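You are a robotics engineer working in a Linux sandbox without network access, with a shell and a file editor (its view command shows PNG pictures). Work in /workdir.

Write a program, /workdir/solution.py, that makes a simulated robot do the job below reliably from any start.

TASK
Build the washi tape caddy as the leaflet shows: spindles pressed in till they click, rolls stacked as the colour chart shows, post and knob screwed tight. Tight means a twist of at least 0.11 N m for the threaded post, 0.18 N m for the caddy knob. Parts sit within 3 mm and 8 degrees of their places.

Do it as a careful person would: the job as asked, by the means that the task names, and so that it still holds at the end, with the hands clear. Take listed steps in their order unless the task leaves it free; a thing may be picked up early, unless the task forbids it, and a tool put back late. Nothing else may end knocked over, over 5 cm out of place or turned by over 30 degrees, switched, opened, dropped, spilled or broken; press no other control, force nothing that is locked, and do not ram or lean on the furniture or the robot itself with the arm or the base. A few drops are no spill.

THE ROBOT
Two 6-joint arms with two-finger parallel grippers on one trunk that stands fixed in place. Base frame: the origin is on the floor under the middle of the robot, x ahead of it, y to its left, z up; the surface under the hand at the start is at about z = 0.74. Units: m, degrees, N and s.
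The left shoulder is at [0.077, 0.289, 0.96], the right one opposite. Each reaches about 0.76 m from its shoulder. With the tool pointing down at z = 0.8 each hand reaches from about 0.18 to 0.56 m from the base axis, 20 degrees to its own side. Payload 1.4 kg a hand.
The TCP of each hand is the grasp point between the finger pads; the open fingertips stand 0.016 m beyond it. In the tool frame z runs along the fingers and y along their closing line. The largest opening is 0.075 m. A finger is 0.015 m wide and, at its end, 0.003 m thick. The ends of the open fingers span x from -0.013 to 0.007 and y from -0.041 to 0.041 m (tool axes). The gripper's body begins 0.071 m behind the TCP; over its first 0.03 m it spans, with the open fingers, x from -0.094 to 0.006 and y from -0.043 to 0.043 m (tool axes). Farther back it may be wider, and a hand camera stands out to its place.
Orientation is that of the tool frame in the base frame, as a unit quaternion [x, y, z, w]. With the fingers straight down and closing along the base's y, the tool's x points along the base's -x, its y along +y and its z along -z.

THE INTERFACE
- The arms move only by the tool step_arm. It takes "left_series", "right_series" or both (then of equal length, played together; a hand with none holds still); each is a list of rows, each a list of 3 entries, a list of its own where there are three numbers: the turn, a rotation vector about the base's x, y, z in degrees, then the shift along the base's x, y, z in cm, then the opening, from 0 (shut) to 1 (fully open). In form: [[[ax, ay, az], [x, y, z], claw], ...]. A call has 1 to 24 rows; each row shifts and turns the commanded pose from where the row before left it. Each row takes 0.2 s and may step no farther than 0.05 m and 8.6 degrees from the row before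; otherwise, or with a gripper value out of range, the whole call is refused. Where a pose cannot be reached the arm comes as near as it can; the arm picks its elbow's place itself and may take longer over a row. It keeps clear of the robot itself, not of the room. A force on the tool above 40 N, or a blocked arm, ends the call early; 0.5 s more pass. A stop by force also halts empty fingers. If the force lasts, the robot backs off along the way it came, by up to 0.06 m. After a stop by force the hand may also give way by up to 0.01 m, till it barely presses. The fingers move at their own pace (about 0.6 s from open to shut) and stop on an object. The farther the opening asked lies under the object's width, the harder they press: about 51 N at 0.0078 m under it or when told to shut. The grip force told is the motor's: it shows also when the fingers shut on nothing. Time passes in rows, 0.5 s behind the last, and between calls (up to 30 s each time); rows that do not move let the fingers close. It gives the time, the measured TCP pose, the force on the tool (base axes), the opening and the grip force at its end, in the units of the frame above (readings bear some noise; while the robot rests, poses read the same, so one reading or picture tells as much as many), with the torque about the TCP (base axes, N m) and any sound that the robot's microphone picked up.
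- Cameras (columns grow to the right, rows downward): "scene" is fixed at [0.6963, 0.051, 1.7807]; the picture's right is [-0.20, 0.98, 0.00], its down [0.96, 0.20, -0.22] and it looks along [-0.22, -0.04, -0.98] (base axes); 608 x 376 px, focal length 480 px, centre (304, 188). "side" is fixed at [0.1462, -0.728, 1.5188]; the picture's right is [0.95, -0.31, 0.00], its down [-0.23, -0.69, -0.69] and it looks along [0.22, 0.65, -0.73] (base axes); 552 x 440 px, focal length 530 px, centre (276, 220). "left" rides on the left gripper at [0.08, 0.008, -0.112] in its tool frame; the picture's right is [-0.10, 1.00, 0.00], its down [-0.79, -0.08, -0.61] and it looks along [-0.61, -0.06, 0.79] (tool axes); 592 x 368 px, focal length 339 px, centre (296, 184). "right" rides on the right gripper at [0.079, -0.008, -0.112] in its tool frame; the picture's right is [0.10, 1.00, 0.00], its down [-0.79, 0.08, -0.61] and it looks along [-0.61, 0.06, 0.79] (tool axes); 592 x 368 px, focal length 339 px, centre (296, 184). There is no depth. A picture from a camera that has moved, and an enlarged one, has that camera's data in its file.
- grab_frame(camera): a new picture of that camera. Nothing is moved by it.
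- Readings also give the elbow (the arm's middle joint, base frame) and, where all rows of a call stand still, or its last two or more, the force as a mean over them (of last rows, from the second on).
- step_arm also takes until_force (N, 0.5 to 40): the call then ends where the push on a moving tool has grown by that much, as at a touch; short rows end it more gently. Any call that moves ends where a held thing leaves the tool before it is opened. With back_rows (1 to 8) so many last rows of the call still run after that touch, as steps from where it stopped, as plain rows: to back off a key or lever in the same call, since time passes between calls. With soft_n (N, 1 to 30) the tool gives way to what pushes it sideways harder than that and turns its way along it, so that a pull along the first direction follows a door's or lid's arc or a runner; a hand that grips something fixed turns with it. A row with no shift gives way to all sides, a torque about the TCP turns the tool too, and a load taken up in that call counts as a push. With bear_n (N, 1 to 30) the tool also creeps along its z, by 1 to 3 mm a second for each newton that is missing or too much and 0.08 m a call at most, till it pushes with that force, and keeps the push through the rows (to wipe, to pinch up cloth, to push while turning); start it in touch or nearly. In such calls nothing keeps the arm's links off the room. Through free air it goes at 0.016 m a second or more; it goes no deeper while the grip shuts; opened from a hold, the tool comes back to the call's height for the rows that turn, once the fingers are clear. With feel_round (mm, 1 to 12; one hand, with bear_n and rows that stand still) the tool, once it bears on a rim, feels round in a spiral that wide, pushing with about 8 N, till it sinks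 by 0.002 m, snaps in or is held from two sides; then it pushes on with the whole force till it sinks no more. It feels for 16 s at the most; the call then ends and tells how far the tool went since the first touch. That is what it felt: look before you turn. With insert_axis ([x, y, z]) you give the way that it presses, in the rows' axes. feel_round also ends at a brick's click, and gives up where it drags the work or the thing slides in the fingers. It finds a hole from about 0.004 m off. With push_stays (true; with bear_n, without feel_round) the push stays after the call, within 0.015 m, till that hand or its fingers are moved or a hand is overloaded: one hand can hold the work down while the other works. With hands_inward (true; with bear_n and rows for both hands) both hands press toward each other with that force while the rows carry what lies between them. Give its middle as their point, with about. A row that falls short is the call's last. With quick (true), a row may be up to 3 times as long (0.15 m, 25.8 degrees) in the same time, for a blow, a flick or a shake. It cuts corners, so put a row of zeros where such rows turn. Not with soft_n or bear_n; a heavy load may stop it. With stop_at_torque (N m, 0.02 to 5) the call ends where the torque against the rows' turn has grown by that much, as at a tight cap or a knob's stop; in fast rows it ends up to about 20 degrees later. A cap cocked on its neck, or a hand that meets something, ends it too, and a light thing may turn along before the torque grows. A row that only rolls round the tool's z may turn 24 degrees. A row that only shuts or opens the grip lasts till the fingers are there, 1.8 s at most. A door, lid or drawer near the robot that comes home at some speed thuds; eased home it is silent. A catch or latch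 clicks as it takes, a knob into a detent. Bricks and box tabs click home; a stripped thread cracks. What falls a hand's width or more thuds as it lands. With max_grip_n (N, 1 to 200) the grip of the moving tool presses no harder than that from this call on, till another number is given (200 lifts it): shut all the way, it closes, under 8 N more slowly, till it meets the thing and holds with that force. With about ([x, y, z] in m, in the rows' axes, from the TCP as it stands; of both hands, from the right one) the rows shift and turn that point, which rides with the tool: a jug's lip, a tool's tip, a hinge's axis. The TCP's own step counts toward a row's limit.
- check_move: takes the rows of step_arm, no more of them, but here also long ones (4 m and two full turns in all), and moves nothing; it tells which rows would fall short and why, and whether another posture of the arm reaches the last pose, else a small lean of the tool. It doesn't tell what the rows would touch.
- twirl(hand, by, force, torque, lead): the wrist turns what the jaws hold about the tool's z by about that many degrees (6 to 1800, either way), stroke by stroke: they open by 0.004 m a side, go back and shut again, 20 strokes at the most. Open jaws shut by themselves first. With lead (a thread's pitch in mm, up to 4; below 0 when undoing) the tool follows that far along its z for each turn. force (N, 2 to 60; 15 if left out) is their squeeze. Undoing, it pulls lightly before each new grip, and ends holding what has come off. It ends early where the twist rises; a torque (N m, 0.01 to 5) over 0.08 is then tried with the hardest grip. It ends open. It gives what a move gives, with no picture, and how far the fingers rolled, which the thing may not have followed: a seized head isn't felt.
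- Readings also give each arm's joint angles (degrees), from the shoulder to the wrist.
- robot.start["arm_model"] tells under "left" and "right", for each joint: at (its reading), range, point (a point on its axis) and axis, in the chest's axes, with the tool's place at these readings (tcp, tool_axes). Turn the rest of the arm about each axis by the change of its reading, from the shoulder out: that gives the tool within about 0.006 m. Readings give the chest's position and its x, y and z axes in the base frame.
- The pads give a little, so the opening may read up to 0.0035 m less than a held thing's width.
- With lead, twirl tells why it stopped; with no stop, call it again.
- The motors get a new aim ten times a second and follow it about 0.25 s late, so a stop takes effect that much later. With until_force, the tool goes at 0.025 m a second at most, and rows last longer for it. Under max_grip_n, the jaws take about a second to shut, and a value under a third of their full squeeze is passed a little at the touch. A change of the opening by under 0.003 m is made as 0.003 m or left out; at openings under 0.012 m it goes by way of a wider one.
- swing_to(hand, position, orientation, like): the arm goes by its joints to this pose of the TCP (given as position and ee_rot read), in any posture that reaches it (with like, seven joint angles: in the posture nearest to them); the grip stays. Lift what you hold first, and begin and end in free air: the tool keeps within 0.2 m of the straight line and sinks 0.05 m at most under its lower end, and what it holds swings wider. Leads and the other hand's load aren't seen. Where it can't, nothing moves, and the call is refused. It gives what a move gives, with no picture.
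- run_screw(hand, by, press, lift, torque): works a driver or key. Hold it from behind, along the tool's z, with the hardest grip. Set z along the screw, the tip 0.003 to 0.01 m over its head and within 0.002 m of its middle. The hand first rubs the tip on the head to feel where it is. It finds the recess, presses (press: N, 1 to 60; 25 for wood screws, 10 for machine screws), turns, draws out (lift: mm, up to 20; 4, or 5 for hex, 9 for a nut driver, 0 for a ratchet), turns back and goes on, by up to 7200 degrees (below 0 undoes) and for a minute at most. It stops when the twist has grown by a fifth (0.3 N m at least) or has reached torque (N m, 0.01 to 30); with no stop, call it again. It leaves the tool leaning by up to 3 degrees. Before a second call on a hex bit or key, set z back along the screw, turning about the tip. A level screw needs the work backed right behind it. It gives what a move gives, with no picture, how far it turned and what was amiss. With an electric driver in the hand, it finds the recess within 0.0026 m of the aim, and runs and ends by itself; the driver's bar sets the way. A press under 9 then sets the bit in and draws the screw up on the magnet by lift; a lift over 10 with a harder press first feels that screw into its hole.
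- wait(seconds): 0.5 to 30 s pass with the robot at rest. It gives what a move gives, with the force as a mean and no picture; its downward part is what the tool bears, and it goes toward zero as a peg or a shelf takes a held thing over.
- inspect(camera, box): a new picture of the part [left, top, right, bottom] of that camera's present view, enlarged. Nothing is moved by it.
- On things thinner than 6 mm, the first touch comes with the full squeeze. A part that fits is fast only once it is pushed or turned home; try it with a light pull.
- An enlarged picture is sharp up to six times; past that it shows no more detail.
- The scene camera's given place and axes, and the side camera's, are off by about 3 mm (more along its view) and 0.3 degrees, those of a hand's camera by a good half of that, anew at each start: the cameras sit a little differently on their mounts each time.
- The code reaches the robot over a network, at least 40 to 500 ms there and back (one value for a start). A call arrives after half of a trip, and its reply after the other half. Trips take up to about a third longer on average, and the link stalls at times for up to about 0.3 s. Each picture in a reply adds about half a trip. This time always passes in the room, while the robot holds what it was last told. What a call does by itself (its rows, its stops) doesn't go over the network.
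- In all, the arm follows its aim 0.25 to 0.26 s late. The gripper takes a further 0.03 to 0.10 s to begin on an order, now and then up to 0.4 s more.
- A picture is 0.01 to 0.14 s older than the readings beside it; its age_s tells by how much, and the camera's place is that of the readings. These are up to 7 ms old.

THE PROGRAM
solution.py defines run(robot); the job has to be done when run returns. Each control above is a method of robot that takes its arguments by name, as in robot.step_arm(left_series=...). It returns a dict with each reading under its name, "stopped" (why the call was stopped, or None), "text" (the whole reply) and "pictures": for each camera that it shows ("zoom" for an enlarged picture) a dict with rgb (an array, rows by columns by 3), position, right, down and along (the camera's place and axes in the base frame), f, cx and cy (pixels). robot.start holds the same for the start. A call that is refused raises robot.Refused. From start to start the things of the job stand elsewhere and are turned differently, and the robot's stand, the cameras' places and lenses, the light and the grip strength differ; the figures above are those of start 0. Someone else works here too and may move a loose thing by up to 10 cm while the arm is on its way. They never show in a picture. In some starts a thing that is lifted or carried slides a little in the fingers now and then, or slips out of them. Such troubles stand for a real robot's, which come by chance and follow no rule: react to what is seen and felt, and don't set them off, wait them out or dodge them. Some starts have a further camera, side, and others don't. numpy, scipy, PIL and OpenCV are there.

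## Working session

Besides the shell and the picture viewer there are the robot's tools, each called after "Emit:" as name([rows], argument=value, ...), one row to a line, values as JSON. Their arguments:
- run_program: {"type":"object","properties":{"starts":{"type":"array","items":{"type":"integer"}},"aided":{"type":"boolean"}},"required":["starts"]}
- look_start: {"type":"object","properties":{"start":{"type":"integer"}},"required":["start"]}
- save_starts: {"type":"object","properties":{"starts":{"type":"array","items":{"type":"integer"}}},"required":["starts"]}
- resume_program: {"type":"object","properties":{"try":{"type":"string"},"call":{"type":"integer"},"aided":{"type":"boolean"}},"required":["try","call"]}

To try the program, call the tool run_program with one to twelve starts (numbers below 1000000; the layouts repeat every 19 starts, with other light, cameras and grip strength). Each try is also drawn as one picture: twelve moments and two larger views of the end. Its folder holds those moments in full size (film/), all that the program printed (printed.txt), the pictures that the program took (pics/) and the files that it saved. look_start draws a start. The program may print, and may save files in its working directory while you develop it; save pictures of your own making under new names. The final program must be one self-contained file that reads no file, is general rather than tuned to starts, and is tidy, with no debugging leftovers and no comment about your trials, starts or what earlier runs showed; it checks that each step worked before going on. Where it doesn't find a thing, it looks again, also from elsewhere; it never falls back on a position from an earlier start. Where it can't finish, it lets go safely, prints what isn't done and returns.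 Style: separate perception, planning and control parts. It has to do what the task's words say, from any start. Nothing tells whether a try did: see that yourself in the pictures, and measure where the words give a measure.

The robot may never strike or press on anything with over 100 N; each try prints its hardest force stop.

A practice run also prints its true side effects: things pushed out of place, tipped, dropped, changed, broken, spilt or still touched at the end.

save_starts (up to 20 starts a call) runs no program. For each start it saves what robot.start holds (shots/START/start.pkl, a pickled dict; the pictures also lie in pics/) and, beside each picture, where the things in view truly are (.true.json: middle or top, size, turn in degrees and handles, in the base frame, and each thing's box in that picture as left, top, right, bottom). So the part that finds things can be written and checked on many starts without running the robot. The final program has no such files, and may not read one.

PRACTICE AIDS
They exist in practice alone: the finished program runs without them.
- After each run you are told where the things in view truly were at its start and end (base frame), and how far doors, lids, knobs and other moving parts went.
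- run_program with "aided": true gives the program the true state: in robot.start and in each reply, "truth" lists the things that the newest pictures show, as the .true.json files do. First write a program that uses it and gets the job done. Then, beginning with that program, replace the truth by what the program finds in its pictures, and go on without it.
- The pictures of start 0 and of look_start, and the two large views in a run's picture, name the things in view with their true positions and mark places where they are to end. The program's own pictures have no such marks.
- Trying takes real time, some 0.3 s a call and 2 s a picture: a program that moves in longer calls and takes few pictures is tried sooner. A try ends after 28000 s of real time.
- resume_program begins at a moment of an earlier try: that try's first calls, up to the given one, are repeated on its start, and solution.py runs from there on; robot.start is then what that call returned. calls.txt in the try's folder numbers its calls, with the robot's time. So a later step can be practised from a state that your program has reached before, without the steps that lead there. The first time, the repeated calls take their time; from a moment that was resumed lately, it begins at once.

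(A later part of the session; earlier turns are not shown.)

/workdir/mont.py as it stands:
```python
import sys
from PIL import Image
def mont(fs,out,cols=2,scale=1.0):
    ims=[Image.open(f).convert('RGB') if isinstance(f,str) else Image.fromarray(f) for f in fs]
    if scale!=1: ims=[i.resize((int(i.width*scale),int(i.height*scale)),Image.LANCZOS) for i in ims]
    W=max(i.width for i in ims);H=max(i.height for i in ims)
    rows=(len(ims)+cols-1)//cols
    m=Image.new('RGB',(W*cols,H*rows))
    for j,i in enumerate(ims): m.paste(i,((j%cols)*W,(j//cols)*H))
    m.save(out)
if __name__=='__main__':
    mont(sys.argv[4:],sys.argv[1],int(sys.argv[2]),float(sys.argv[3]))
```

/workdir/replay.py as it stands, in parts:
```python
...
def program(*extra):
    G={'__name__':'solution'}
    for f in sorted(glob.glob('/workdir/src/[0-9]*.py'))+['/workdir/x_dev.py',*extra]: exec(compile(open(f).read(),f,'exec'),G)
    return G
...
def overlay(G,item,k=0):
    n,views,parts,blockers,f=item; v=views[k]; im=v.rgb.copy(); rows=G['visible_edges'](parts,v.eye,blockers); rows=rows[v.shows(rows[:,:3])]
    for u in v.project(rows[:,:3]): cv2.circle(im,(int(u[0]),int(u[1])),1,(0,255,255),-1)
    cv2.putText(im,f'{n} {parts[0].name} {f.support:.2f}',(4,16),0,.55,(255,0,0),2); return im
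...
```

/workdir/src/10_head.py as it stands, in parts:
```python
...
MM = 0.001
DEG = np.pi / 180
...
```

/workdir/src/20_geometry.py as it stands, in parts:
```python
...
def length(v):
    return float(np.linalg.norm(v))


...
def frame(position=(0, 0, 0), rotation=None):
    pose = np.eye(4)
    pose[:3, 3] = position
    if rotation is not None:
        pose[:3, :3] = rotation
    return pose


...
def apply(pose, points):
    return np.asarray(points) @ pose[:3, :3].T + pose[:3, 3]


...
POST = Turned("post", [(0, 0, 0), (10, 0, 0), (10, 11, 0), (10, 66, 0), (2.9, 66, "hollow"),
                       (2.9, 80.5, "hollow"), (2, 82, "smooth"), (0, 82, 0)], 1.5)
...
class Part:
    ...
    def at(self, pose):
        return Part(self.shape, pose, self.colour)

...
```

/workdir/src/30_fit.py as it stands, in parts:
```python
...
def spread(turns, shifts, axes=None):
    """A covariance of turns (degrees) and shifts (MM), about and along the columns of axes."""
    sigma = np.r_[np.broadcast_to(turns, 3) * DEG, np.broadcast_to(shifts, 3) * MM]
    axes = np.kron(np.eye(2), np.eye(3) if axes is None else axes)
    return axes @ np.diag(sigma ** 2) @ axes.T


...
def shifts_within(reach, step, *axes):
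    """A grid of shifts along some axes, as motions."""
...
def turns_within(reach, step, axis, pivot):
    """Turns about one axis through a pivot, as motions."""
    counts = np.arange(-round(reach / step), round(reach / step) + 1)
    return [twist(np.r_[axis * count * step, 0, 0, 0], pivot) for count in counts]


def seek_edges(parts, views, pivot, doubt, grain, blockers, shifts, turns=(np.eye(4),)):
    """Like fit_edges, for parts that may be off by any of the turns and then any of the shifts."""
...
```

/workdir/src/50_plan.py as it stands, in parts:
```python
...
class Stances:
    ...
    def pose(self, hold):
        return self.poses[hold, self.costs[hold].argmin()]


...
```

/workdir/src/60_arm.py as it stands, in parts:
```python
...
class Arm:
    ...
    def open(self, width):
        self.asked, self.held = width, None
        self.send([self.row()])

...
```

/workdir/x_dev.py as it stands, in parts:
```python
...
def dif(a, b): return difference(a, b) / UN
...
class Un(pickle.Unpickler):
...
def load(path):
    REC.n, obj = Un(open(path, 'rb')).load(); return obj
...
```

```bash
cd /workdir && cat > tmp/t_seek.py <<'E'
import sys; sys.path.insert(0,'/workdir')
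from replay import *
import time
G=program('x_3.py'); globals().update({k:v for k,v in G.items() if k[0]!='_' and k not in ('program','pickle','sys','time')})
def caps(s):
    L=Un(open(f'/workdir/tmp/v012/cap{s}.pkl','rb')).load()
    for o in L: o['view'].rgb=cv2.imdecode(o['view'].rgb,1)
    return L
mode=sys.argv[1]; ims=[]
for s in sys.argv[2:]:
    L=caps(s); lastn=0; k=0
    for i,o in enumerate(L):
        t=time.time()
        if mode=='held' and o['who']=='see_held' and L[i-1]['who']=='see_assembly' and L[i-2]['who']=='pick':
            tool=o['tool']; part=o['parts'][0]; views=[o['view'],L[i+1]['view']]; piv=apply(tool,Z*9*MM); ax=tool[:3,:3]
            f=seek_edges([part],views,piv,spread((.5,1.5,.5),(1.5,.5,1.5),ax),1.0*MM,o['blockers'],shifts_within(16*MM,1.5*MM,ax[:,0],ax[:,2]),turns_within(12*DEG,3*DEG,ax[:,1],piv))
            d=dif(f.motion@frame(piv),frame(piv)); print(s,o['n'],part.name,'old',round(o['fit'].support,2),round(L[i+1]['fit'].support,2),'new',round(f.support,2),f.seen,'tool',d[:3]@ax,d[3:]@ax,'world',d[3:],round(time.time()-t,1))
            if length(d[3:])>4: ims+=[overlay(G,(o['n'],views,[part.at(f.motion@part.pose)],o['blockers'],f),k) for k in (0,1)]
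        if mode=='seated' and o['who']=='see_seated' and o['parts'][0].shape is POST and k<8:
            part=o['parts'][0]; k+=1; h0=part.pose[2,3]-.7665
            f=seek_edges([part],[o['view']],part.middle,spread(.3,(.3,.3,1.5)),.7*MM,o['blockers'],shifts_within(12*MM,.75*MM,Z))
            print(s,o['n'],'old',round(o['fit'].support,2),round((h0+dif(o['fit'].motion@part.pose,part.pose)[5]*MM)/MM,2),'new',round(f.support,2),round((h0+dif(f.motion@part.pose,part.pose)[5]*MM)/MM,2),round(time.time()-t,1))
        if mode=='base' and o['who']=='see_assembly' and len(o['parts'])>1 and k<2:
            k+=1; b=o['parts'][0]; piv=b.pose[:3,3]
            f=seek_edges(o['parts'],[o['view']],piv,spread([.02,.02,3],[3,3,.05]),2*MM,o['blockers'],shifts_within(45*MM,3*MM,X,Y),turns_within(56*DEG,4*DEG,Z,piv))
            print(s,o['n'],'old',round(o['fit'].support,2),'new',round(f.support,2),f.seen,dif(f.motion@b.pose,b.pose),round(time.time()-t,1))
if ims: mont(ims,'/workdir/tmp/m.png',4,.55)
E
python3 tmp/t_seek.py base 0 2 3 5 7 8 & python3 tmp/t_seek.py seated 3 4 6 7 8 > tmp/d1.txt; wait; cat tmp/d1.txt; python3 tmp/t_seek.py held 0 2 3 4 5 6 7 8
```

```text
0 135 old 0.04 new 0.82 405 [ -0.    -0.   -27.24  17.69  41.51  -0.01] 0.8
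0 157 old 0.08 new 0.9 66 [  0.     0.   -36.52  18.6   40.56  -0.  ] 0.7
2 153 old 0.06 new 0.82 411 [ -0.    -0.   -19.42  25.93  23.31   0.  ] 0.6
2 177 old 0.06 new 0.97 110 [ -0.    -0.   -19.21  26.12  23.84  -0.  ] 0.6
3 118 old 0.66 new 0.82 408 [ -0.    -0.   -25.2    2.42   2.72  -0.  ] 0.7
3 132 old 0.65 new 0.8 340 [  0.    -0.   -26.4   -0.07   0.04  -0.  ] 0.7
5 100 old 0.83 new 0.83 411 [-0.    0.   -7.78  1.31 -3.42  0.  ] 0.6
5 129 old 0.81 new 0.82 517 [-0.    0.    0.02  0.29 -0.01  0.  ] 0.7
7 118 old 0.68 new 0.88 410 [ -0.    -0.   -18.6    4.51   4.87  -0.  ] 0.6
7 131 old 0.7 new 0.88 364 [ -0.    -0.   -15.38   0.06   0.17   0.  ] 0.6
8 126 old 0.52 new 0.64 342 [-0.01  0.   36.72  3.52  6.95  0.  ] 0.7
8 136 old 0.75 new 0.99 48 [-0.   -0.   36.2  -0.05 -0.08  0.  ] 0.6
3 78 old 0.5 4.15 new 0.49 4.16 0.3
3 101 old 0.44 3.11 new 0.65 0.16 0.2
3 104 old 0.62 0.29 new 0.6 0.28 0.3
3 107 old 0.55 0.32 new 0.55 0.3 0.2
4 68 old 0.6 3.8 new 0.59 3.82 0.2
4 93 old 0.34 3.65 new 0.54 -0.14 0.2
4 96 old 0.4 3.17 new 0.55 -0.13 0.2
4 99 old 0.39 3.51 new 0.55 -0.23 0.2
4 102 old 0.38 3.93 new 0.55 -0.24 0.2
4 107 old 0.16 2.28 new 0.14 2.66 0.2
4 110 old 0.12 3.66 new 0.14 -7.13 0.2
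4 113 old 0.14 3.92 new 0.22 -8.74 0.2
6 75 old 0.42 9.96 new 0.55 3.74 0.2
6 82 old 0.41 8.69 new 0.56 3.99 0.3
6 105 old 0.06 2.55 new 0.06 9.51 0.2
6 128 old 0.08 -1.15 new 0.08 -3.04 0.2
6 151 old 0.04 -0.45 new 0.03 -13.93 0.2
7 62 old 0.07 7.02 new 0.06 18.91 0.2
7 72 old 0.71 3.74 new 0.72 3.76 0.2
7 99 old 0.67 0.08 new 0.66 0.07 0.2
7 102 old 0.03 3.17 new 0.08 -11.61 0.2
7 107 old 0.63 1.3 new 0.09 -9.65 0.2
7 110 old 0.67 0.14 new 0.66 0.12 0.2
8 72 old 0.12 8.78 new 0.1 8.82 0.2
8 82 old 0.69 4.5 new 0.7 4.5 0.2
8 111 old 0.45 3.27 new 0.78 0.65 0.3
8 114 old 0.67 0.5 new 0.68 0.5 0.3
8 117 old 0.68 0.48 new 0.68 0.5 0.2
0 56 post old 0.69 0.76 new 0.68 257 tool [-0.06  0.38  0.06] [ 1.09 -0.32 -1.85] world [-1.53 -1.25  0.9 ] 0.4
0 139 spindle old 0.86 0.3 new 0.66 162 tool [-0.02 -0.02  0.05] [-1.69 -0.05  2.28] world [ 0.37 -2.72  0.72] 0.4
2 54 post old 0.68 0.73 new 0.64 289 tool [-0.13  0.64  0.24] [-0.28 -0.12  0.94] world [ 0.94  0.21 -0.22] 0.5
2 157 spindle old 0.69 0.16 new 0.49 167 tool [-0.16 -0.17  0.28] [ 4.22 -0.06 -3.53] world [-5.17 -0.07 -1.89] 0.4
3 60 post old 0.49 0.33 new 0.61 268 tool [ 0.27  0.51 -0.15] [ 4.42 -0.15  4.55] world [-1.3  -0.92 -6.15] 0.4
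3 122 spindle old 0.84 0.8 new 0.79 212 tool [-0.03  0.73  0.05] [-0.53 -0.19  3.45] world [ 1.   -3.11 -1.24] 0.4
3 237 spindle old 0.84 0.89 new 0.58 285 tool [0.52 1.56 0.52] [ 0.56 -0.46 -0.33] world [ 0.43 -0.21  0.63] 0.4
3 370 spindle old 0.75 0.79 new 0.63 262 tool [-0.06  0.48  0.08] [ 0.14 -0.18  0.91] world [ 0.43 -0.47 -0.69] 0.4
4 63 post old 0.69 0.65 new 0.62 248 tool [-0.33 -0.19  0.19] [-0.23 -0.02 -2.44] world [-0.77 -0.69  2.22] 0.4
5 54 post old 0.57 0.7 new 0.6 240 tool [-0.15 -0.3   0.07] [ 1.06 -0.06 -2.39] world [-1.21 -1.55  1.73] 0.5
5 103 spindle old 0.72 0.8 new 0.74 176 tool [ 0.02 -0.01  0.  ] [-0.13 -0.24 -0.11] world [ 0.02 -0.26  0.15] 0.4
5 132 spindle old 0.78 0.76 new 0.7 246 tool [-0.03  0.42  0.07] [ 0.48 -0.14 -0.08] world [-0.24 -0.2  -0.4 ] 0.5
6 58 post old 0.41 0.43 new 0.6 280 tool [ 0.03 -0.95 -0.02] [ 7.7   0.15 10.9 ] world [ -1.14  -0.47 -13.29] 0.5
7 57 post old 0.54 0.74 new 0.6 232 tool [-0.18  0.06  0.23] [ 1.18 -0.8  -3.07] world [-3.2  -0.28  1.08] 0.5
7 121 spindle old 0.78 0.77 new 0.64 286 tool [ 0.06  1.05 -0.11] [-0.61 -0.45  1.22] world [-0.02 -1.44  0.03] 0.5
8 55 post old 0.72 0.75 new 0.7 242 tool [ 0.21 -0.85 -0.21] [ 0.77  0.1  -2.58] world [-2.25 -0.74  1.3 ] 0.5
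8 129 spindle old 0.67 0.15 new 0.84 94 tool [ -0.18 -13.34   0.38] [-2.63 -0.33  8.25] world [ 8.64 -0.5  -0.41] 0.5
8 174 spindle old 0.41 0.53 new 0.44 282 tool [-0.04  0.87  0.09] [-0.05 -0.09 -0.1 ] world [-0.1  -0.05  0.09] 0.5
```

```bash
cd /workdir && ls && wc -l src/* && cat build.sh
```

```text
build.sh
calib1.py
calib2.py
calib3.py
calib4.py
dev.py
devlib.py
e2.py
e3.py
e4.py
lib0.py
meas.py
measure2.py
mock.py
mont.py
pics
replay.py
runs
shots
solution.py
src
start0
t_cal.py
t_cal2.py
t_cal3.py
t_fing.py
t_plan.py
t_show.py
t_spot.py
t_spot2.py
tmp
x_1.py
x_2.py
x_3.py
x_collect.py
x_dev.py
x_lib.py
    24 src/10_head.py
   457 src/20_geometry.py
    71 src/25_linkage.py
   264 src/30_fit.py
   110 src/35_spot.py
   228 src/40_survey.py
   104 src/45_calibrate.py
   283 src/50_plan.py
   161 src/60_arm.py
   236 src/70_work.py
   153 src/80_job.py
  2091 total
#!/bin/bash
cd /workdir; if [ $# -gt 0 ]; then cat src/[0-9]*.py x_dev.py "$@" > solution.py; else cat src/[0-9]*.py > solution.py; fi
```

```bash
cd /workdir && cat src/10_head.py src/20_geometry.py src/25_linkage.py
```

```text
"""Builds the washi tape caddy: post, spindles, rolls, plate and knob.

The file has four parts. GEOMETRY holds the shapes of the parts and of the gripper.
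PERCEPTION finds those shapes in pictures. PLANNING chooses grasps and ways.
CONTROL moves the arms, and checks each step of the leaflet before it goes on.
Poses are 4 x 4 matrices, lengths are in metres unless they are marked MM.
"""
import functools
import itertools

import cv2
import numpy as np
from scipy.optimize import least_squares, linear_sum_assignment
from scipy.spatial import ConvexHull
from scipy.spatial.transform import Rotation

cv2.setNumThreads(1)

MM = 0.001
DEG = np.pi / 180
X, Y, Z = np.eye(3)
HANDS = ("left", "right")


# ======================================================================================
# GEOMETRY
# ======================================================================================

def unit(v):
    return v / np.maximum(np.linalg.norm(v, axis=-1, keepdims=True), 1e-12)


def length(v):
    return float(np.linalg.norm(v))


def turn(vector):
    """The rotation matrix of a rotation vector."""
    return cv2.Rodrigues(np.asarray(vector, float))[0]


def turn_vector(matrix):
    return Rotation.from_matrix(matrix).as_rotvec()


def turn_onto(a, b):
    """The smallest rotation that takes the direction a to the direction b."""
    axis = np.cross(a, b)
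    if length(axis) < 1e-9:
        axis = np.cross(a, X if abs(a[0]) < 0.9 else Y)
    return turn(unit(axis) * angle_between(a, b))


def angle_between(a, b):
    return float(np.arctan2(length(np.cross(a, b)), a @ b))


def bearing(v):
    return float(np.arctan2(v[1], v[0]))


def heading(angle):
    return np.array([np.cos(angle), np.sin(angle), 0.0])


def wrap(angle, period=2 * np.pi):
    return (angle + period / 2) % period - period / 2


def frame(position=(0, 0, 0), rotation=None):
    pose = np.eye(4)
    pose[:3, 3] = position
    if rotation is not None:
        pose[:3, :3] = rotation
    return pose


def inverse(pose):
    return frame(-pose[:3, :3].T @ pose[:3, 3], pose[:3, :3].T)


def apply(pose, points):
    return np.asarray(points) @ pose[:3, :3].T + pose[:3, 3]


def shifted(pose, shift):
    return frame(pose[:3, 3] + shift, pose[:3, :3])


def twist(step, pivot):
    """The motion that turns by step[:3] about the pivot and then shifts by step[3:]."""
    rotation = turn(step[:3])
    return frame(pivot - rotation @ pivot + step[3:], rotation)


def difference(goal, pose):
    """The step that takes a pose to the goal, about the pose's own origin."""
    return np.r_[turn_vector(goal[:3, :3] @ pose[:3, :3].T), goal[:3, 3] - pose[:3, 3]]


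def stepped(pose, step):
    return twist(step, pose[:3, 3]) @ pose


def around(angles):
    return np.stack([np.cos(angles), np.sin(angles), np.zeros_like(angles)], -1)


def edge_rows(points, tangents, outward, polarity=0):
    """Edge points as rows: place, direction, outer side, and +1 if that side is the brighter."""
    rows = np.empty((len(points), 10))
    rows[:, 0:3], rows[:, 3:6], rows[:, 6:9], rows[:, 9] = points, tangents, outward, polarity
    return rows


def circle_rows(centre, radius, spacing, polarity=0, start=0.0, sweep=2 * np.pi):
    count = max(int(radius * sweep / spacing), int(16 * sweep / (2 * np.pi)))
    radial = around(start + (np.arange(count) + 0.5) * sweep / count)
    return edge_rows(centre + radius * radial, np.cross(Z, radial), radial, polarity)


def line_rows(start, end, outward, spacing, polarity=0):
    count = max(int(length(end - start) / spacing), 1)
    share = (np.arange(count)[:, None] + 0.5) / count
    return edge_rows(start + share * (end - start), unit(end - start), outward, polarity)


class Shape:
    """A rigid part: the edges that a camera sees of it, and upright cylinders that fill it."""

    cylinders = np.zeros((0, 5))  # x, y, radius, bottom, top

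    @property
    def middle(self):
        return Z * (self.cylinders[:, 3].min() + self.cylinders[:, 4].max()) / 2

    @property
    def extent(self):
        """The radius of a ball round the middle that holds the whole part."""
        x, y, radius, bottom, top = self.cylinders.T
        height = np.maximum(abs(bottom - self.middle[2]), abs(top - self.middle[2]))
        return float(np.hypot(np.hypot(x, y) + radius, height).max())

    @functools.cache
    def skin(self, spacing):
        """Points on the part's outside."""
        rings = []
        for x, y, radius, bottom, top in self.cylinders:
            count = 4 * int(np.ceil(np.pi * radius / spacing / 2))
            ring = radius * around(np.arange(count) * 2 * np.pi / count)
            rings += [ring + [x, y, z] for z in np.linspace(bottom, top, 2 + int((top - bottom) / spacing))]
        return np.concatenate(rings)

    def hides(self, points, eye):
        """Which points lie behind this part for an eye; all in the part's frame."""
        x, y, radius, bottom, top = self.cylinders.T[:, :, None]
        slack = 0.4 * MM
        ray = eye - points
        px, py = points[:, 0] - x, points[:, 1] - y
        a = ray[:, 0] ** 2 + ray[:, 1] ** 2 + 1e-12
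        b = px * ray[:, 0] + py * ray[:, 1]
        square = b * b - a * (px * px + py * py - (radius - slack) ** 2)
        root = np.sqrt(np.maximum(square, 0))
        rise = np.where(abs(ray[:, 2]) < 1e-9, 1e-9, ray[:, 2])
        low, high = (bottom + slack - points[:, 2]) / rise, (top - slack - points[:, 2]) / rise
        enter = np.maximum(np.maximum((-b - root) / a, np.minimum(low, high)), 0)
        leave = np.minimum(np.minimum((-b + root) / a, np.maximum(low, high)), 1)
        return ((square > 0) & (enter < leave)).any(0)

    def gap(self, points):
        """The distance of points from the part, below zero inside it."""
        x, y, radius, bottom, top = self.cylinders.T[:, :, None]
        out = np.hypot(points[:, 0] - x, points[:, 1] - y) - radius
        over = np.maximum(bottom - points[:, 2], points[:, 2] - top)
        inside = np.minimum(np.maximum(out, over), 0)
        return (np.hypot(np.maximum(out, 0), np.maximum(over, 0)) + inside).min(0)


class Turned(Shape):
    """A part that is round about its z.

    The profile lists (radius, height, mark) in MM, from the bottom outwards and upwards.
    A corner marked "smooth" or "hollow" shows only against the background or not at all;
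    a number marks a sharp one, and tells which side is brighter (0: either).
    """

    def __init__(self, name, profile, spacing, holes=()):
        self.name, self.spacing = name, spacing * MM
        self.corners = np.array([corner[:2] for corner in profile]) * MM
        self.marks = [corner[2] for corner in profile]
        slope = unit(np.diff(self.corners, axis=0))
        self.normals = np.c_[slope[:, 1], -slope[:, 0]]
        self.holes = [circle_rows(centre, radius, 1.2 * MM, 1) for centre, radius in holes]
        self.rings = [circle_rows(Z * height, radius, self.spacing * min(1, radius / (8 * MM)))
                      if radius > 0 else None for radius, height in self.corners]
        cylinders = []
        for (r0, z0), (r1, z1) in zip(self.corners, self.corners[1:]):
            if z1 > z0:
                cuts = np.linspace(0, 1, 2 + int(abs(r1 - r0) / (2.5 * MM)))
                radii, heights = r0 + cuts * (r1 - r0), z0 + cuts * (z1 - z0)
                for radius, low, high in zip(np.minimum(radii[1:], radii[:-1]), heights, heights[1:]):
                    if cylinders and cylinders[-1][2] == radius:
                        cylinders[-1][4] = high
                    else:
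                        cylinders.append([0, 0, radius, low, high])
        self.cylinders = np.array(cylinders)

    def edges(self, eye):
        rows = list(self.holes) if self.holes and eye[2] > 0 else []
        for k, (ring, mark) in enumerate(zip(self.rings, self.marks)):
            if ring is None or mark == "hollow":
                continue
            ring, sight = ring.copy(), eye - ring[:, :3]
            sides = [ring[:, 6:9] * normal[0] + Z * normal[1] for normal in self.normals[k - 1:k + 1]]
            below, above = ((side * sight).sum(1) > 0 for side in sides)
            if mark in (0, "smooth"):
                ring[:, 6:9] = sides[0] + sides[1]
            else:
                ring[:, 9] = mark
            rows.append(ring[below != above if mark == "smooth" else below | above])
        distance, towards = np.hypot(eye[0], eye[1]), bearing(eye)
        for (r0, z0), (r1, z1) in zip(self.corners, self.corners[1:]):
            if z1 - z0 > 1.4 * MM:
                cosine = (r0 + (r1 - r0) / (z1 - z0) * (eye[2] - z0)) / max(distance, 1e-9)
                if abs(cosine) < 1:
                    for side in (-1, 1):
                        radial = heading(towards + side * np.arccos(cosine))
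                        rows.append(line_rows(radial * r0 + Z * z0, radial * r1 + Z * z1, radial,
                                              min(self.spacing, 1.5 * MM)))
        return np.concatenate(rows)


class Star(Shape):
    """The three-armed plate; its origin is the middle of its lower face."""

    name, spacing = "plate", 2.5 * MM
    half_width, thickness = 16 * MM, 8 * MM

    def __init__(self):
        rim, self.holes, cylinders = [], [circle_rows(np.zeros(3), 3.85 * MM, 1.0 * MM, 1)], []
        for k in range(3):
            along, across = heading(k * 120 * DEG), heading((k * 120 + 90) * DEG)
            tip = along * SOCKET_RADIUS
            rim.append(circle_rows(tip, self.half_width, 2.5 * MM, 0, (k * 120 - 90) * DEG, np.pi))
            for side in (across, -across):
                offset = side * self.half_width
                rim.append(line_rows(along * 11 * MM + offset, tip + offset, side, 2.5 * MM))
            self.holes.append(circle_rows(tip, 4.75 * MM, 1.2 * MM, 1))
            cylinders += [[*(tip * share)[:2], self.half_width, 0, self.thickness]
                          for share in (0.2, 0.46, 0.73, 1)]
        self.rim, self.holes = np.concatenate(rim), np.concatenate(self.holes)
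        self.cylinders = np.array(cylinders)

    def edges(self, eye):
        near, far = (self.thickness, 0.0) if eye[2] > self.thickness / 2 else (0.0, self.thickness)
        face = np.concatenate([self.rim, self.holes])
        foot = self.rim[((eye - self.rim[:, :3]) * self.rim[:, 6:9]).sum(1) > 0]
        face[:, 2], foot[:, 2] = near, far
        return np.concatenate([face, foot])


class Slab(Shape):
    """A flat box, its size in MM; its origin is the middle of its upper face."""

    def __init__(self, name, size, spacing, marks=()):
        self.name, self.size, self.spacing, self.marks = name, np.array(size) * MM, spacing * MM, list(marks)
        half = self.size * [0.5, 0.5, 0]
        self.rim = np.concatenate([line_rows(half * (out - along), half * (out + along), out, spacing * MM)
                                   for out, along in ((X, Y), (-X, Y), (Y, X), (-Y, X))])

    @property
    def middle(self):
        return -Z * self.size[2] / 2

    @property
    def extent(self):
        return length(self.size) / 2

    def skin(self, spacing):
        return np.concatenate([self.rim[:, :3], self.rim[:, :3] - Z * self.size[2]])

    def edges(self, eye):
        near = ((eye - self.rim[:, :3]) * self.rim[:, 6:9]).sum(1) > 0
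        foot = self.rim[near & (self.size[2] > 0)]
        foot[:, 2] = -self.size[2]
        return np.concatenate([self.rim, foot, *self.marks])

    def hides(self, points, eye):
        ray = np.where(abs(eye - points) < 1e-9, 1e-9, eye - points)
        sides = [(self.middle + sign * (self.size / 2 - 0.4 * MM) - points) / ray for sign in (-1, 1)]
        enter, leave = np.minimum(*sides).max(1), np.maximum(*sides).min(1)
        return (np.maximum(enter, 0) < np.minimum(leave, 1)) & (self.size[2] > 0)

    def gap(self, points):
        out = abs(points - self.middle) - self.size / 2
        return np.linalg.norm(np.maximum(out, 0), axis=-1) + np.minimum(out.max(-1), 0)


class Cluster(Shape):
    """A rough stand-in for something bulky, made of balls (x, y, z, radius)."""

    name = "arm"

    def __init__(self, balls):
        self.centres, self.radii = balls[:, None, :3], balls[:, 3:]

    @property
    def middle(self):
        return self.centres.mean(0)[0]

    @property
    def extent(self):
        return float((np.linalg.norm(self.centres - self.middle, axis=2) + self.radii).max())

    def hides(self, points, eye):
        sight = points - eye
        share = np.clip(((self.centres - eye) * sight).sum(2) / (sight ** 2).sum(1), 0, 1)
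        return (np.linalg.norm(eye + share[..., None] * sight - self.centres, axis=2) < self.radii).any(0)

    def gap(self, points):
        return (np.linalg.norm(points - self.centres, axis=2) - self.radii).min(0)


TABLE_HEIGHT = 0.74
SOCKET_RADIUS = 45 * MM
SOCKETS = {"back": 0.0, "left": 120 * DEG, "right": -120 * DEG}
BASE_HEIGHT, MAT_HEIGHT = 17.5 * MM, 9 * MM
STUD_HEIGHT, POST_HEIGHT, PEG_LENGTH, ROLL_HEIGHT = 9.5 * MM, 66 * MM, 10 * MM, 15 * MM

BASE = Turned("base", [(0, -17.5, 0), (72, -17.5, 0), (72, -2, "smooth"), (70, 0, "smooth"),
                       (3, 0, "hollow"), (3, 8, "hollow"), (2, 9.5, "hollow"), (0, 9.5, 0)], 4,
              holes=[(heading(angle) * SOCKET_RADIUS, 6.1 * MM) for angle in SOCKETS.values()])
POST = Turned("post", [(0, 0, 0), (10, 0, 0), (10, 11, 0), (10, 66, 0), (2.9, 66, "hollow"),
                       (2.9, 80.5, "hollow"), (2, 82, "smooth"), (0, 82, 0)], 1.5)
SPINDLE = Turned("spindle", [(0, -10, 0), (4.9, -10, "smooth"), (5.9, -9, "smooth"), (5.9, 0, "hollow"),
                             (11.5, 0, 0), (11.5, 63, "smooth"), (9.5, 66, "smooth"), (4, 66, "hollow"),
                             (4, 72, "smooth"), (2.8, 74, "smooth"), (0, 74, 0)], 1.5)
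ROLL = Turned("roll", [(0, 0, 0), (20, 0, 0), (20, 15, 0), (13.25, 15, 1), (0, 15, 0)], 2)
KNOB = Turned("knob", [(0, 0, 0), (9, 0, 0), (9, 11, 0), (16, 17.5, "smooth"), (16, 29, "smooth"),
                       (14.5, 32, "smooth"), (8, 35, "smooth"), (0, 35.5, 0)], 1.5)
PLATE = Star()
POST_PIN = Turned("post's pin", [(0, 0, 0), (3, 0, 0), (3, 9, 0), (0, 9, 0)], 2)
PLATE_RISER = Turned("plate's riser", [(0, -8, 0), (15, -8, 0), (15, 0, 0), (0, 0, 0)], 2)
MAT = Slab("mat", (320, 720, 9), 10)
RACK_HOLES = np.outer([-65, 0, 65], Y) * MM
RACK = Slab("rack", (36, 180, 12), 4, [circle_rows(hole, 6.5 * MM, 2 * MM, 1) for hole in RACK_HOLES])
CHART_COLUMNS = {"back": 0.0, "left": 62 * MM, "right": -62 * MM}
CHART_ROWS = np.array([-28.2, -11.6, 5.0, 21.6]) * MM
CHART = Slab("chart", (100, 190, 0), 4,
             [line_rows(Y * (y + side * 29 * MM) - X * 35 * MM, Y * (y + side * 29 * MM) + X * 12 * MM,
                        Y * side, 4 * MM, 1) for y in CHART_COLUMNS.values() for side in (-1, 1)]
             + [line_rows(np.array([-37.6, y, 0]) * MM, np.array([-37.6, y + 68, 0]) * MM, X, 4 * MM, 1)
                for y in (-90, 22)])
LEAFLET = Slab("leaflet", (330, 480, 6), 10)
BENCH = Slab("robot's bench", (240, 870, 54), 10)


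class Part:
    """One thing on the table: a shape at a pose."""

    def __init__(self, shape, pose, colour=None):
        self.shape, self.pose, self.colour = shape, pose, colour

    @property
    def name(self):
        return f"{self.colour} {self.shape.name}" if self.colour else self.shape.name

    @property
    def middle(self):
        return apply(self.pose, self.shape.middle)

    @property
    def axis(self):
        return self.pose[:3, 2]

    @property
    def face(self):
        """Points where the part shows its own colour."""
        if self.shape is ROLL:
            ring = 17.3 * MM * around(np.arange(24) * 15 * DEG)
            return apply(self.pose, ring + Z * (ROLL_HEIGHT if self.axis[2] > 0 else 0))
        return apply(self.pose, self.shape.skin(6 * MM) * 0.7 + self.shape.middle * 0.3)

    def at(self, pose):
        return Part(self.shape, pose, self.colour)

    def hides(self, points, eye):
        sight = unit(points - eye)
        near = np.linalg.norm(np.cross(self.middle - eye, sight), axis=1) < self.shape.extent
        hidden = np.zeros(len(points), bool)
        if near.any():
            local = inverse(self.pose)
            hidden[near] = self.shape.hides(apply(local, points[near]), apply(local, eye))
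        return hidden

    def gap(self, points):
        return self.shape.gap(apply(inverse(self.pose), points))


def bounds(parts, margin):
    """The corners of a box round some parts."""
    skin = np.concatenate([apply(part.pose, part.shape.skin(12 * MM)) for part in parts])
    return np.array(list(itertools.product(*zip(skin.min(0) - margin, skin.max(0) + margin))))


ROBOT_BENCH = Part(BENCH, frame([0.05, 0, 0.87]))


class Gripper:
    """The gripper at a pose and an opening, as far as it blocks a view or may touch things."""

    # Cuts through a finger in MM: tool z, rear x, front x, thickness.
    CUTS = np.array([(16, -7, 5.5, 2.7), (0, -20, 6, 5.3), (-12, -31, 6, 7.5), (-37, -60, 6, 18),
                     (-55, -94, 6, 25.5), (-71, -94, 6, 25.5)]) * MM
    FULL_OPENING = 75 * MM
    BULK = np.array([(x, y, -82, 13) for x in np.linspace(-84, -4, 5) for y in (-33, -11, 11, 33)]
                    + [(-44, 0, -115, 42), (-44, 0, -170, 52)]
                    + [(15, 0, -115, 12), (35, 0, -115, 12), (55, 0, -115, 12), (83, -6, -116, 22), (83, 6, -116, 22)]) * MM

    def __init__(self, pose, opening):
        self.pose, self.opening = pose, opening

    @staticmethod
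    def hull(cuts):
        corners = [(x, y, z) for z, rear, front, thickness in cuts
                   for x in (rear, front) for y in (0, thickness)]
        return np.unique(ConvexHull(corners).equations.round(9), axis=0)

    @classmethod
    @functools.lru_cache(64)
    def balls(cls, opening):
        """Balls (x, y, z, radius) in the tool's frame that outline the whole hand."""
        balls = []
        for z in np.array([16, 10, 2, -6, -15, -26, -38, -55]) * MM:
            rear, front, thickness = (np.interp(-z, -cls.CUTS[:, 0], cls.CUTS[:, k]) for k in (1, 2, 3))
            for x in np.linspace(rear, front, 3 if z > -20 * MM else 5):
                for side, depth in itertools.product((-1, 1), (0, thickness)):
                    balls.append((x, side * (opening / 2 + depth), z, max(-z, 0) / 40))
        return np.r_[balls, cls.BULK]

    def hides(self, points, eye):
        local = inverse(self.pose)
        points, eye = apply(local, points), apply(local, eye)
        if length(eye) < 0.16:
            share = (-0.058 - eye[2]) / np.maximum(points[:, 2] - eye[2], 1e-9)
            hidden = eye[0] + share * (points[:, 0] - eye[0]) < 0.008
        else:
            hidden = Cluster(self.BULK + [0, 0, 0, 8 * MM]).hides(points, eye)
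        for side, planes in itertools.product((-1, 1), FINGER_HULLS):
            start, end = (p * [1, side, 1] - Y * self.opening / 2 for p in (eye, points))
            margin = np.where(planes[:, 1] < -0.99, 0.6 * MM, 1.5 * MM)
            height = planes[:, :3] @ start + planes[:, 3] - margin
            slope = (end - start) @ planes[:, :3].T
            cross = -height / np.where(abs(slope) < 1e-12, 1e-12, slope)
            enter = np.where(slope < 0, cross, 0).max(1)
            hidden |= enter < np.minimum(np.where(slope >= 0, cross, 1).min(1), 1)
        return hidden


FINGER_HULLS = [Gripper.hull(Gripper.CUTS[:3]), Gripper.hull(Gripper.CUTS[2:])]


class Fingers(Shape):
    """The outline of the open fingers, as the hand's own camera sees it."""

    name = "fingers"
    middle, extent = np.zeros(3), 0.0

    def __init__(self, opening):
        self.rows = []
        for side in (-1, 1):
            inner, tip, bend, root = (np.array([x * MM, side * (opening / 2 + y * MM), z * MM]) for x, y, z in
                                      ((5.5, 0, 15.8), (5.5, 2.7, 15.8), (5.7, 7.4, -11.1), (5.9, 25.3, -54.1)))
            for start, end, outward, spacing in ((inner, tip, Z, 0.2), (tip, bend, Y * side, 1.5), (bend, root, Y * side, 2.5)):
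                self.rows.append(line_rows(start + 0.12 * (end - start), end - 0.12 * (end - start),
                                           outward, spacing * MM, 1))

    def edges(self, eye):
        return np.concatenate(self.rows)


def tool_turn(yaw, lean):
    """The tool's rotation with its fingers leaning from straight down towards the bearing yaw."""
    return turn(Z * yaw) @ turn(Y * (np.pi - lean))


class Linkage:
    """One arm. Its joints are yaw, shoulder, elbow, wrist pitch, wrist side and roll."""

    SHOULDER_OUT, UPPER_ARM, FOREARM, WRIST, HAND, SIDESTEP = 0.02, 0.264, 0.2522, 0.074, 0.166, 0.044
    CRANK = 13.75 * DEG
    LOWEST = np.array([-140, -60, 36, -88, -88, -118]) * DEG
    HIGHEST = np.array([140, 115, 175, 88, 88, 118]) * DEG

    def __init__(self, origin):
        self.origin = np.asarray(origin, float)

    def joints(self, poses):
        """The joint angles for tool poses; NaN where the arm is too short."""
        x, z = poses[..., :3, 0], poses[..., :3, 2]
        wrist = poses[..., :3, 3] - self.HAND * z - self.SIDESTEP * x - self.origin
        yaw = np.arctan2(wrist[..., 1], wrist[..., 0])
        outward = around(yaw)
        side = np.arcsin(np.clip((z * np.cross(Z, outward)).sum(-1), -1, 1))
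        pitch = np.arctan2((z * outward).sum(-1), z[..., 2]) % (2 * np.pi)
        out = (wrist * outward).sum(-1) - self.SHOULDER_OUT - self.WRIST * np.sin(pitch)
        up = wrist[..., 2] - self.WRIST * np.cos(pitch)
        a, b = self.UPPER_ARM, self.FOREARM
        cosine = (out ** 2 + up ** 2 - a * a - b * b) / (2 * a * b)
        bend = np.arccos(np.where(abs(cosine) <= 1, cosine, np.nan))
        shoulder = np.arctan2(out, up) - np.arctan2(b * np.sin(bend), a + b * np.cos(bend))
        elbow = bend + self.CRANK
        unrolled = np.cos(pitch)[..., None] * outward - np.sin(pitch)[..., None] * Z
        roll = np.arctan2((x * np.cross(z, unrolled)).sum(-1), (x * unrolled).sum(-1))
        return np.stack([yaw, shoulder, elbow, pitch - shoulder - elbow, side, roll], -1)

    def bones(self, joints):
        """The places of the shoulder, the elbow and the two wrist joints."""
        yaw, shoulder, elbow, pitch = np.moveaxis(joints, -1, 0)[:4]
        outward = around(yaw)
        points = [self.origin + self.SHOULDER_OUT * outward]
        for size, slope in ((self.UPPER_ARM, shoulder), (self.FOREARM, shoulder + elbow - self.CRANK),
                            (self.WRIST, shoulder + elbow + pitch)):
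            points.append(points[-1] + size * (np.sin(slope)[..., None] * outward + np.cos(slope)[..., None] * Z))
        return np.stack(points, -2)

    def balls(self, joints):
        """Balls that outline the links."""
        bones = self.bones(joints)
        points = [bones[..., k, :] + share * (bones[..., k + 1, :] - bones[..., k, :])
                  for k, count in enumerate((6, 6, 2)) for share in np.arange(1, count + 1) / count]
        points = np.stack(points, -2)
        return np.concatenate([points, np.full(points.shape[:-1] + (1,), 0.048)], -1)

    def tool(self, joints):
        """The tool poses at joint angles."""
        outward = around(joints[..., 0])
        pitch, side, roll = joints[..., 1:4].sum(-1, keepdims=True), joints[..., 4:5], joints[..., 5:6]
        z = np.cos(side) * (np.sin(pitch) * outward + np.cos(pitch) * Z) + np.sin(side) * np.cross(Z, outward)
        unrolled = np.cos(pitch) * outward - np.sin(pitch) * Z
        x = np.cos(roll) * unrolled + np.sin(roll) * np.cross(z, unrolled)
        poses = np.zeros(joints.shape[:-1] + (4, 4))
        position = self.bones(joints)[..., 3, :] + self.HAND * z + self.SIDESTEP * x
        poses[..., :3, :] = np.stack([x, np.cross(z, x), z, position], -1)
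        poses[..., 3, 3] = 1
        return poses

    def slack(self, joints):
        """How far the joint nearest to a limit is from it; below zero past it or out of reach."""
        return np.nan_to_num(np.minimum(joints - self.LOWEST, self.HIGHEST - joints).min(-1), nan=-1.0)
```

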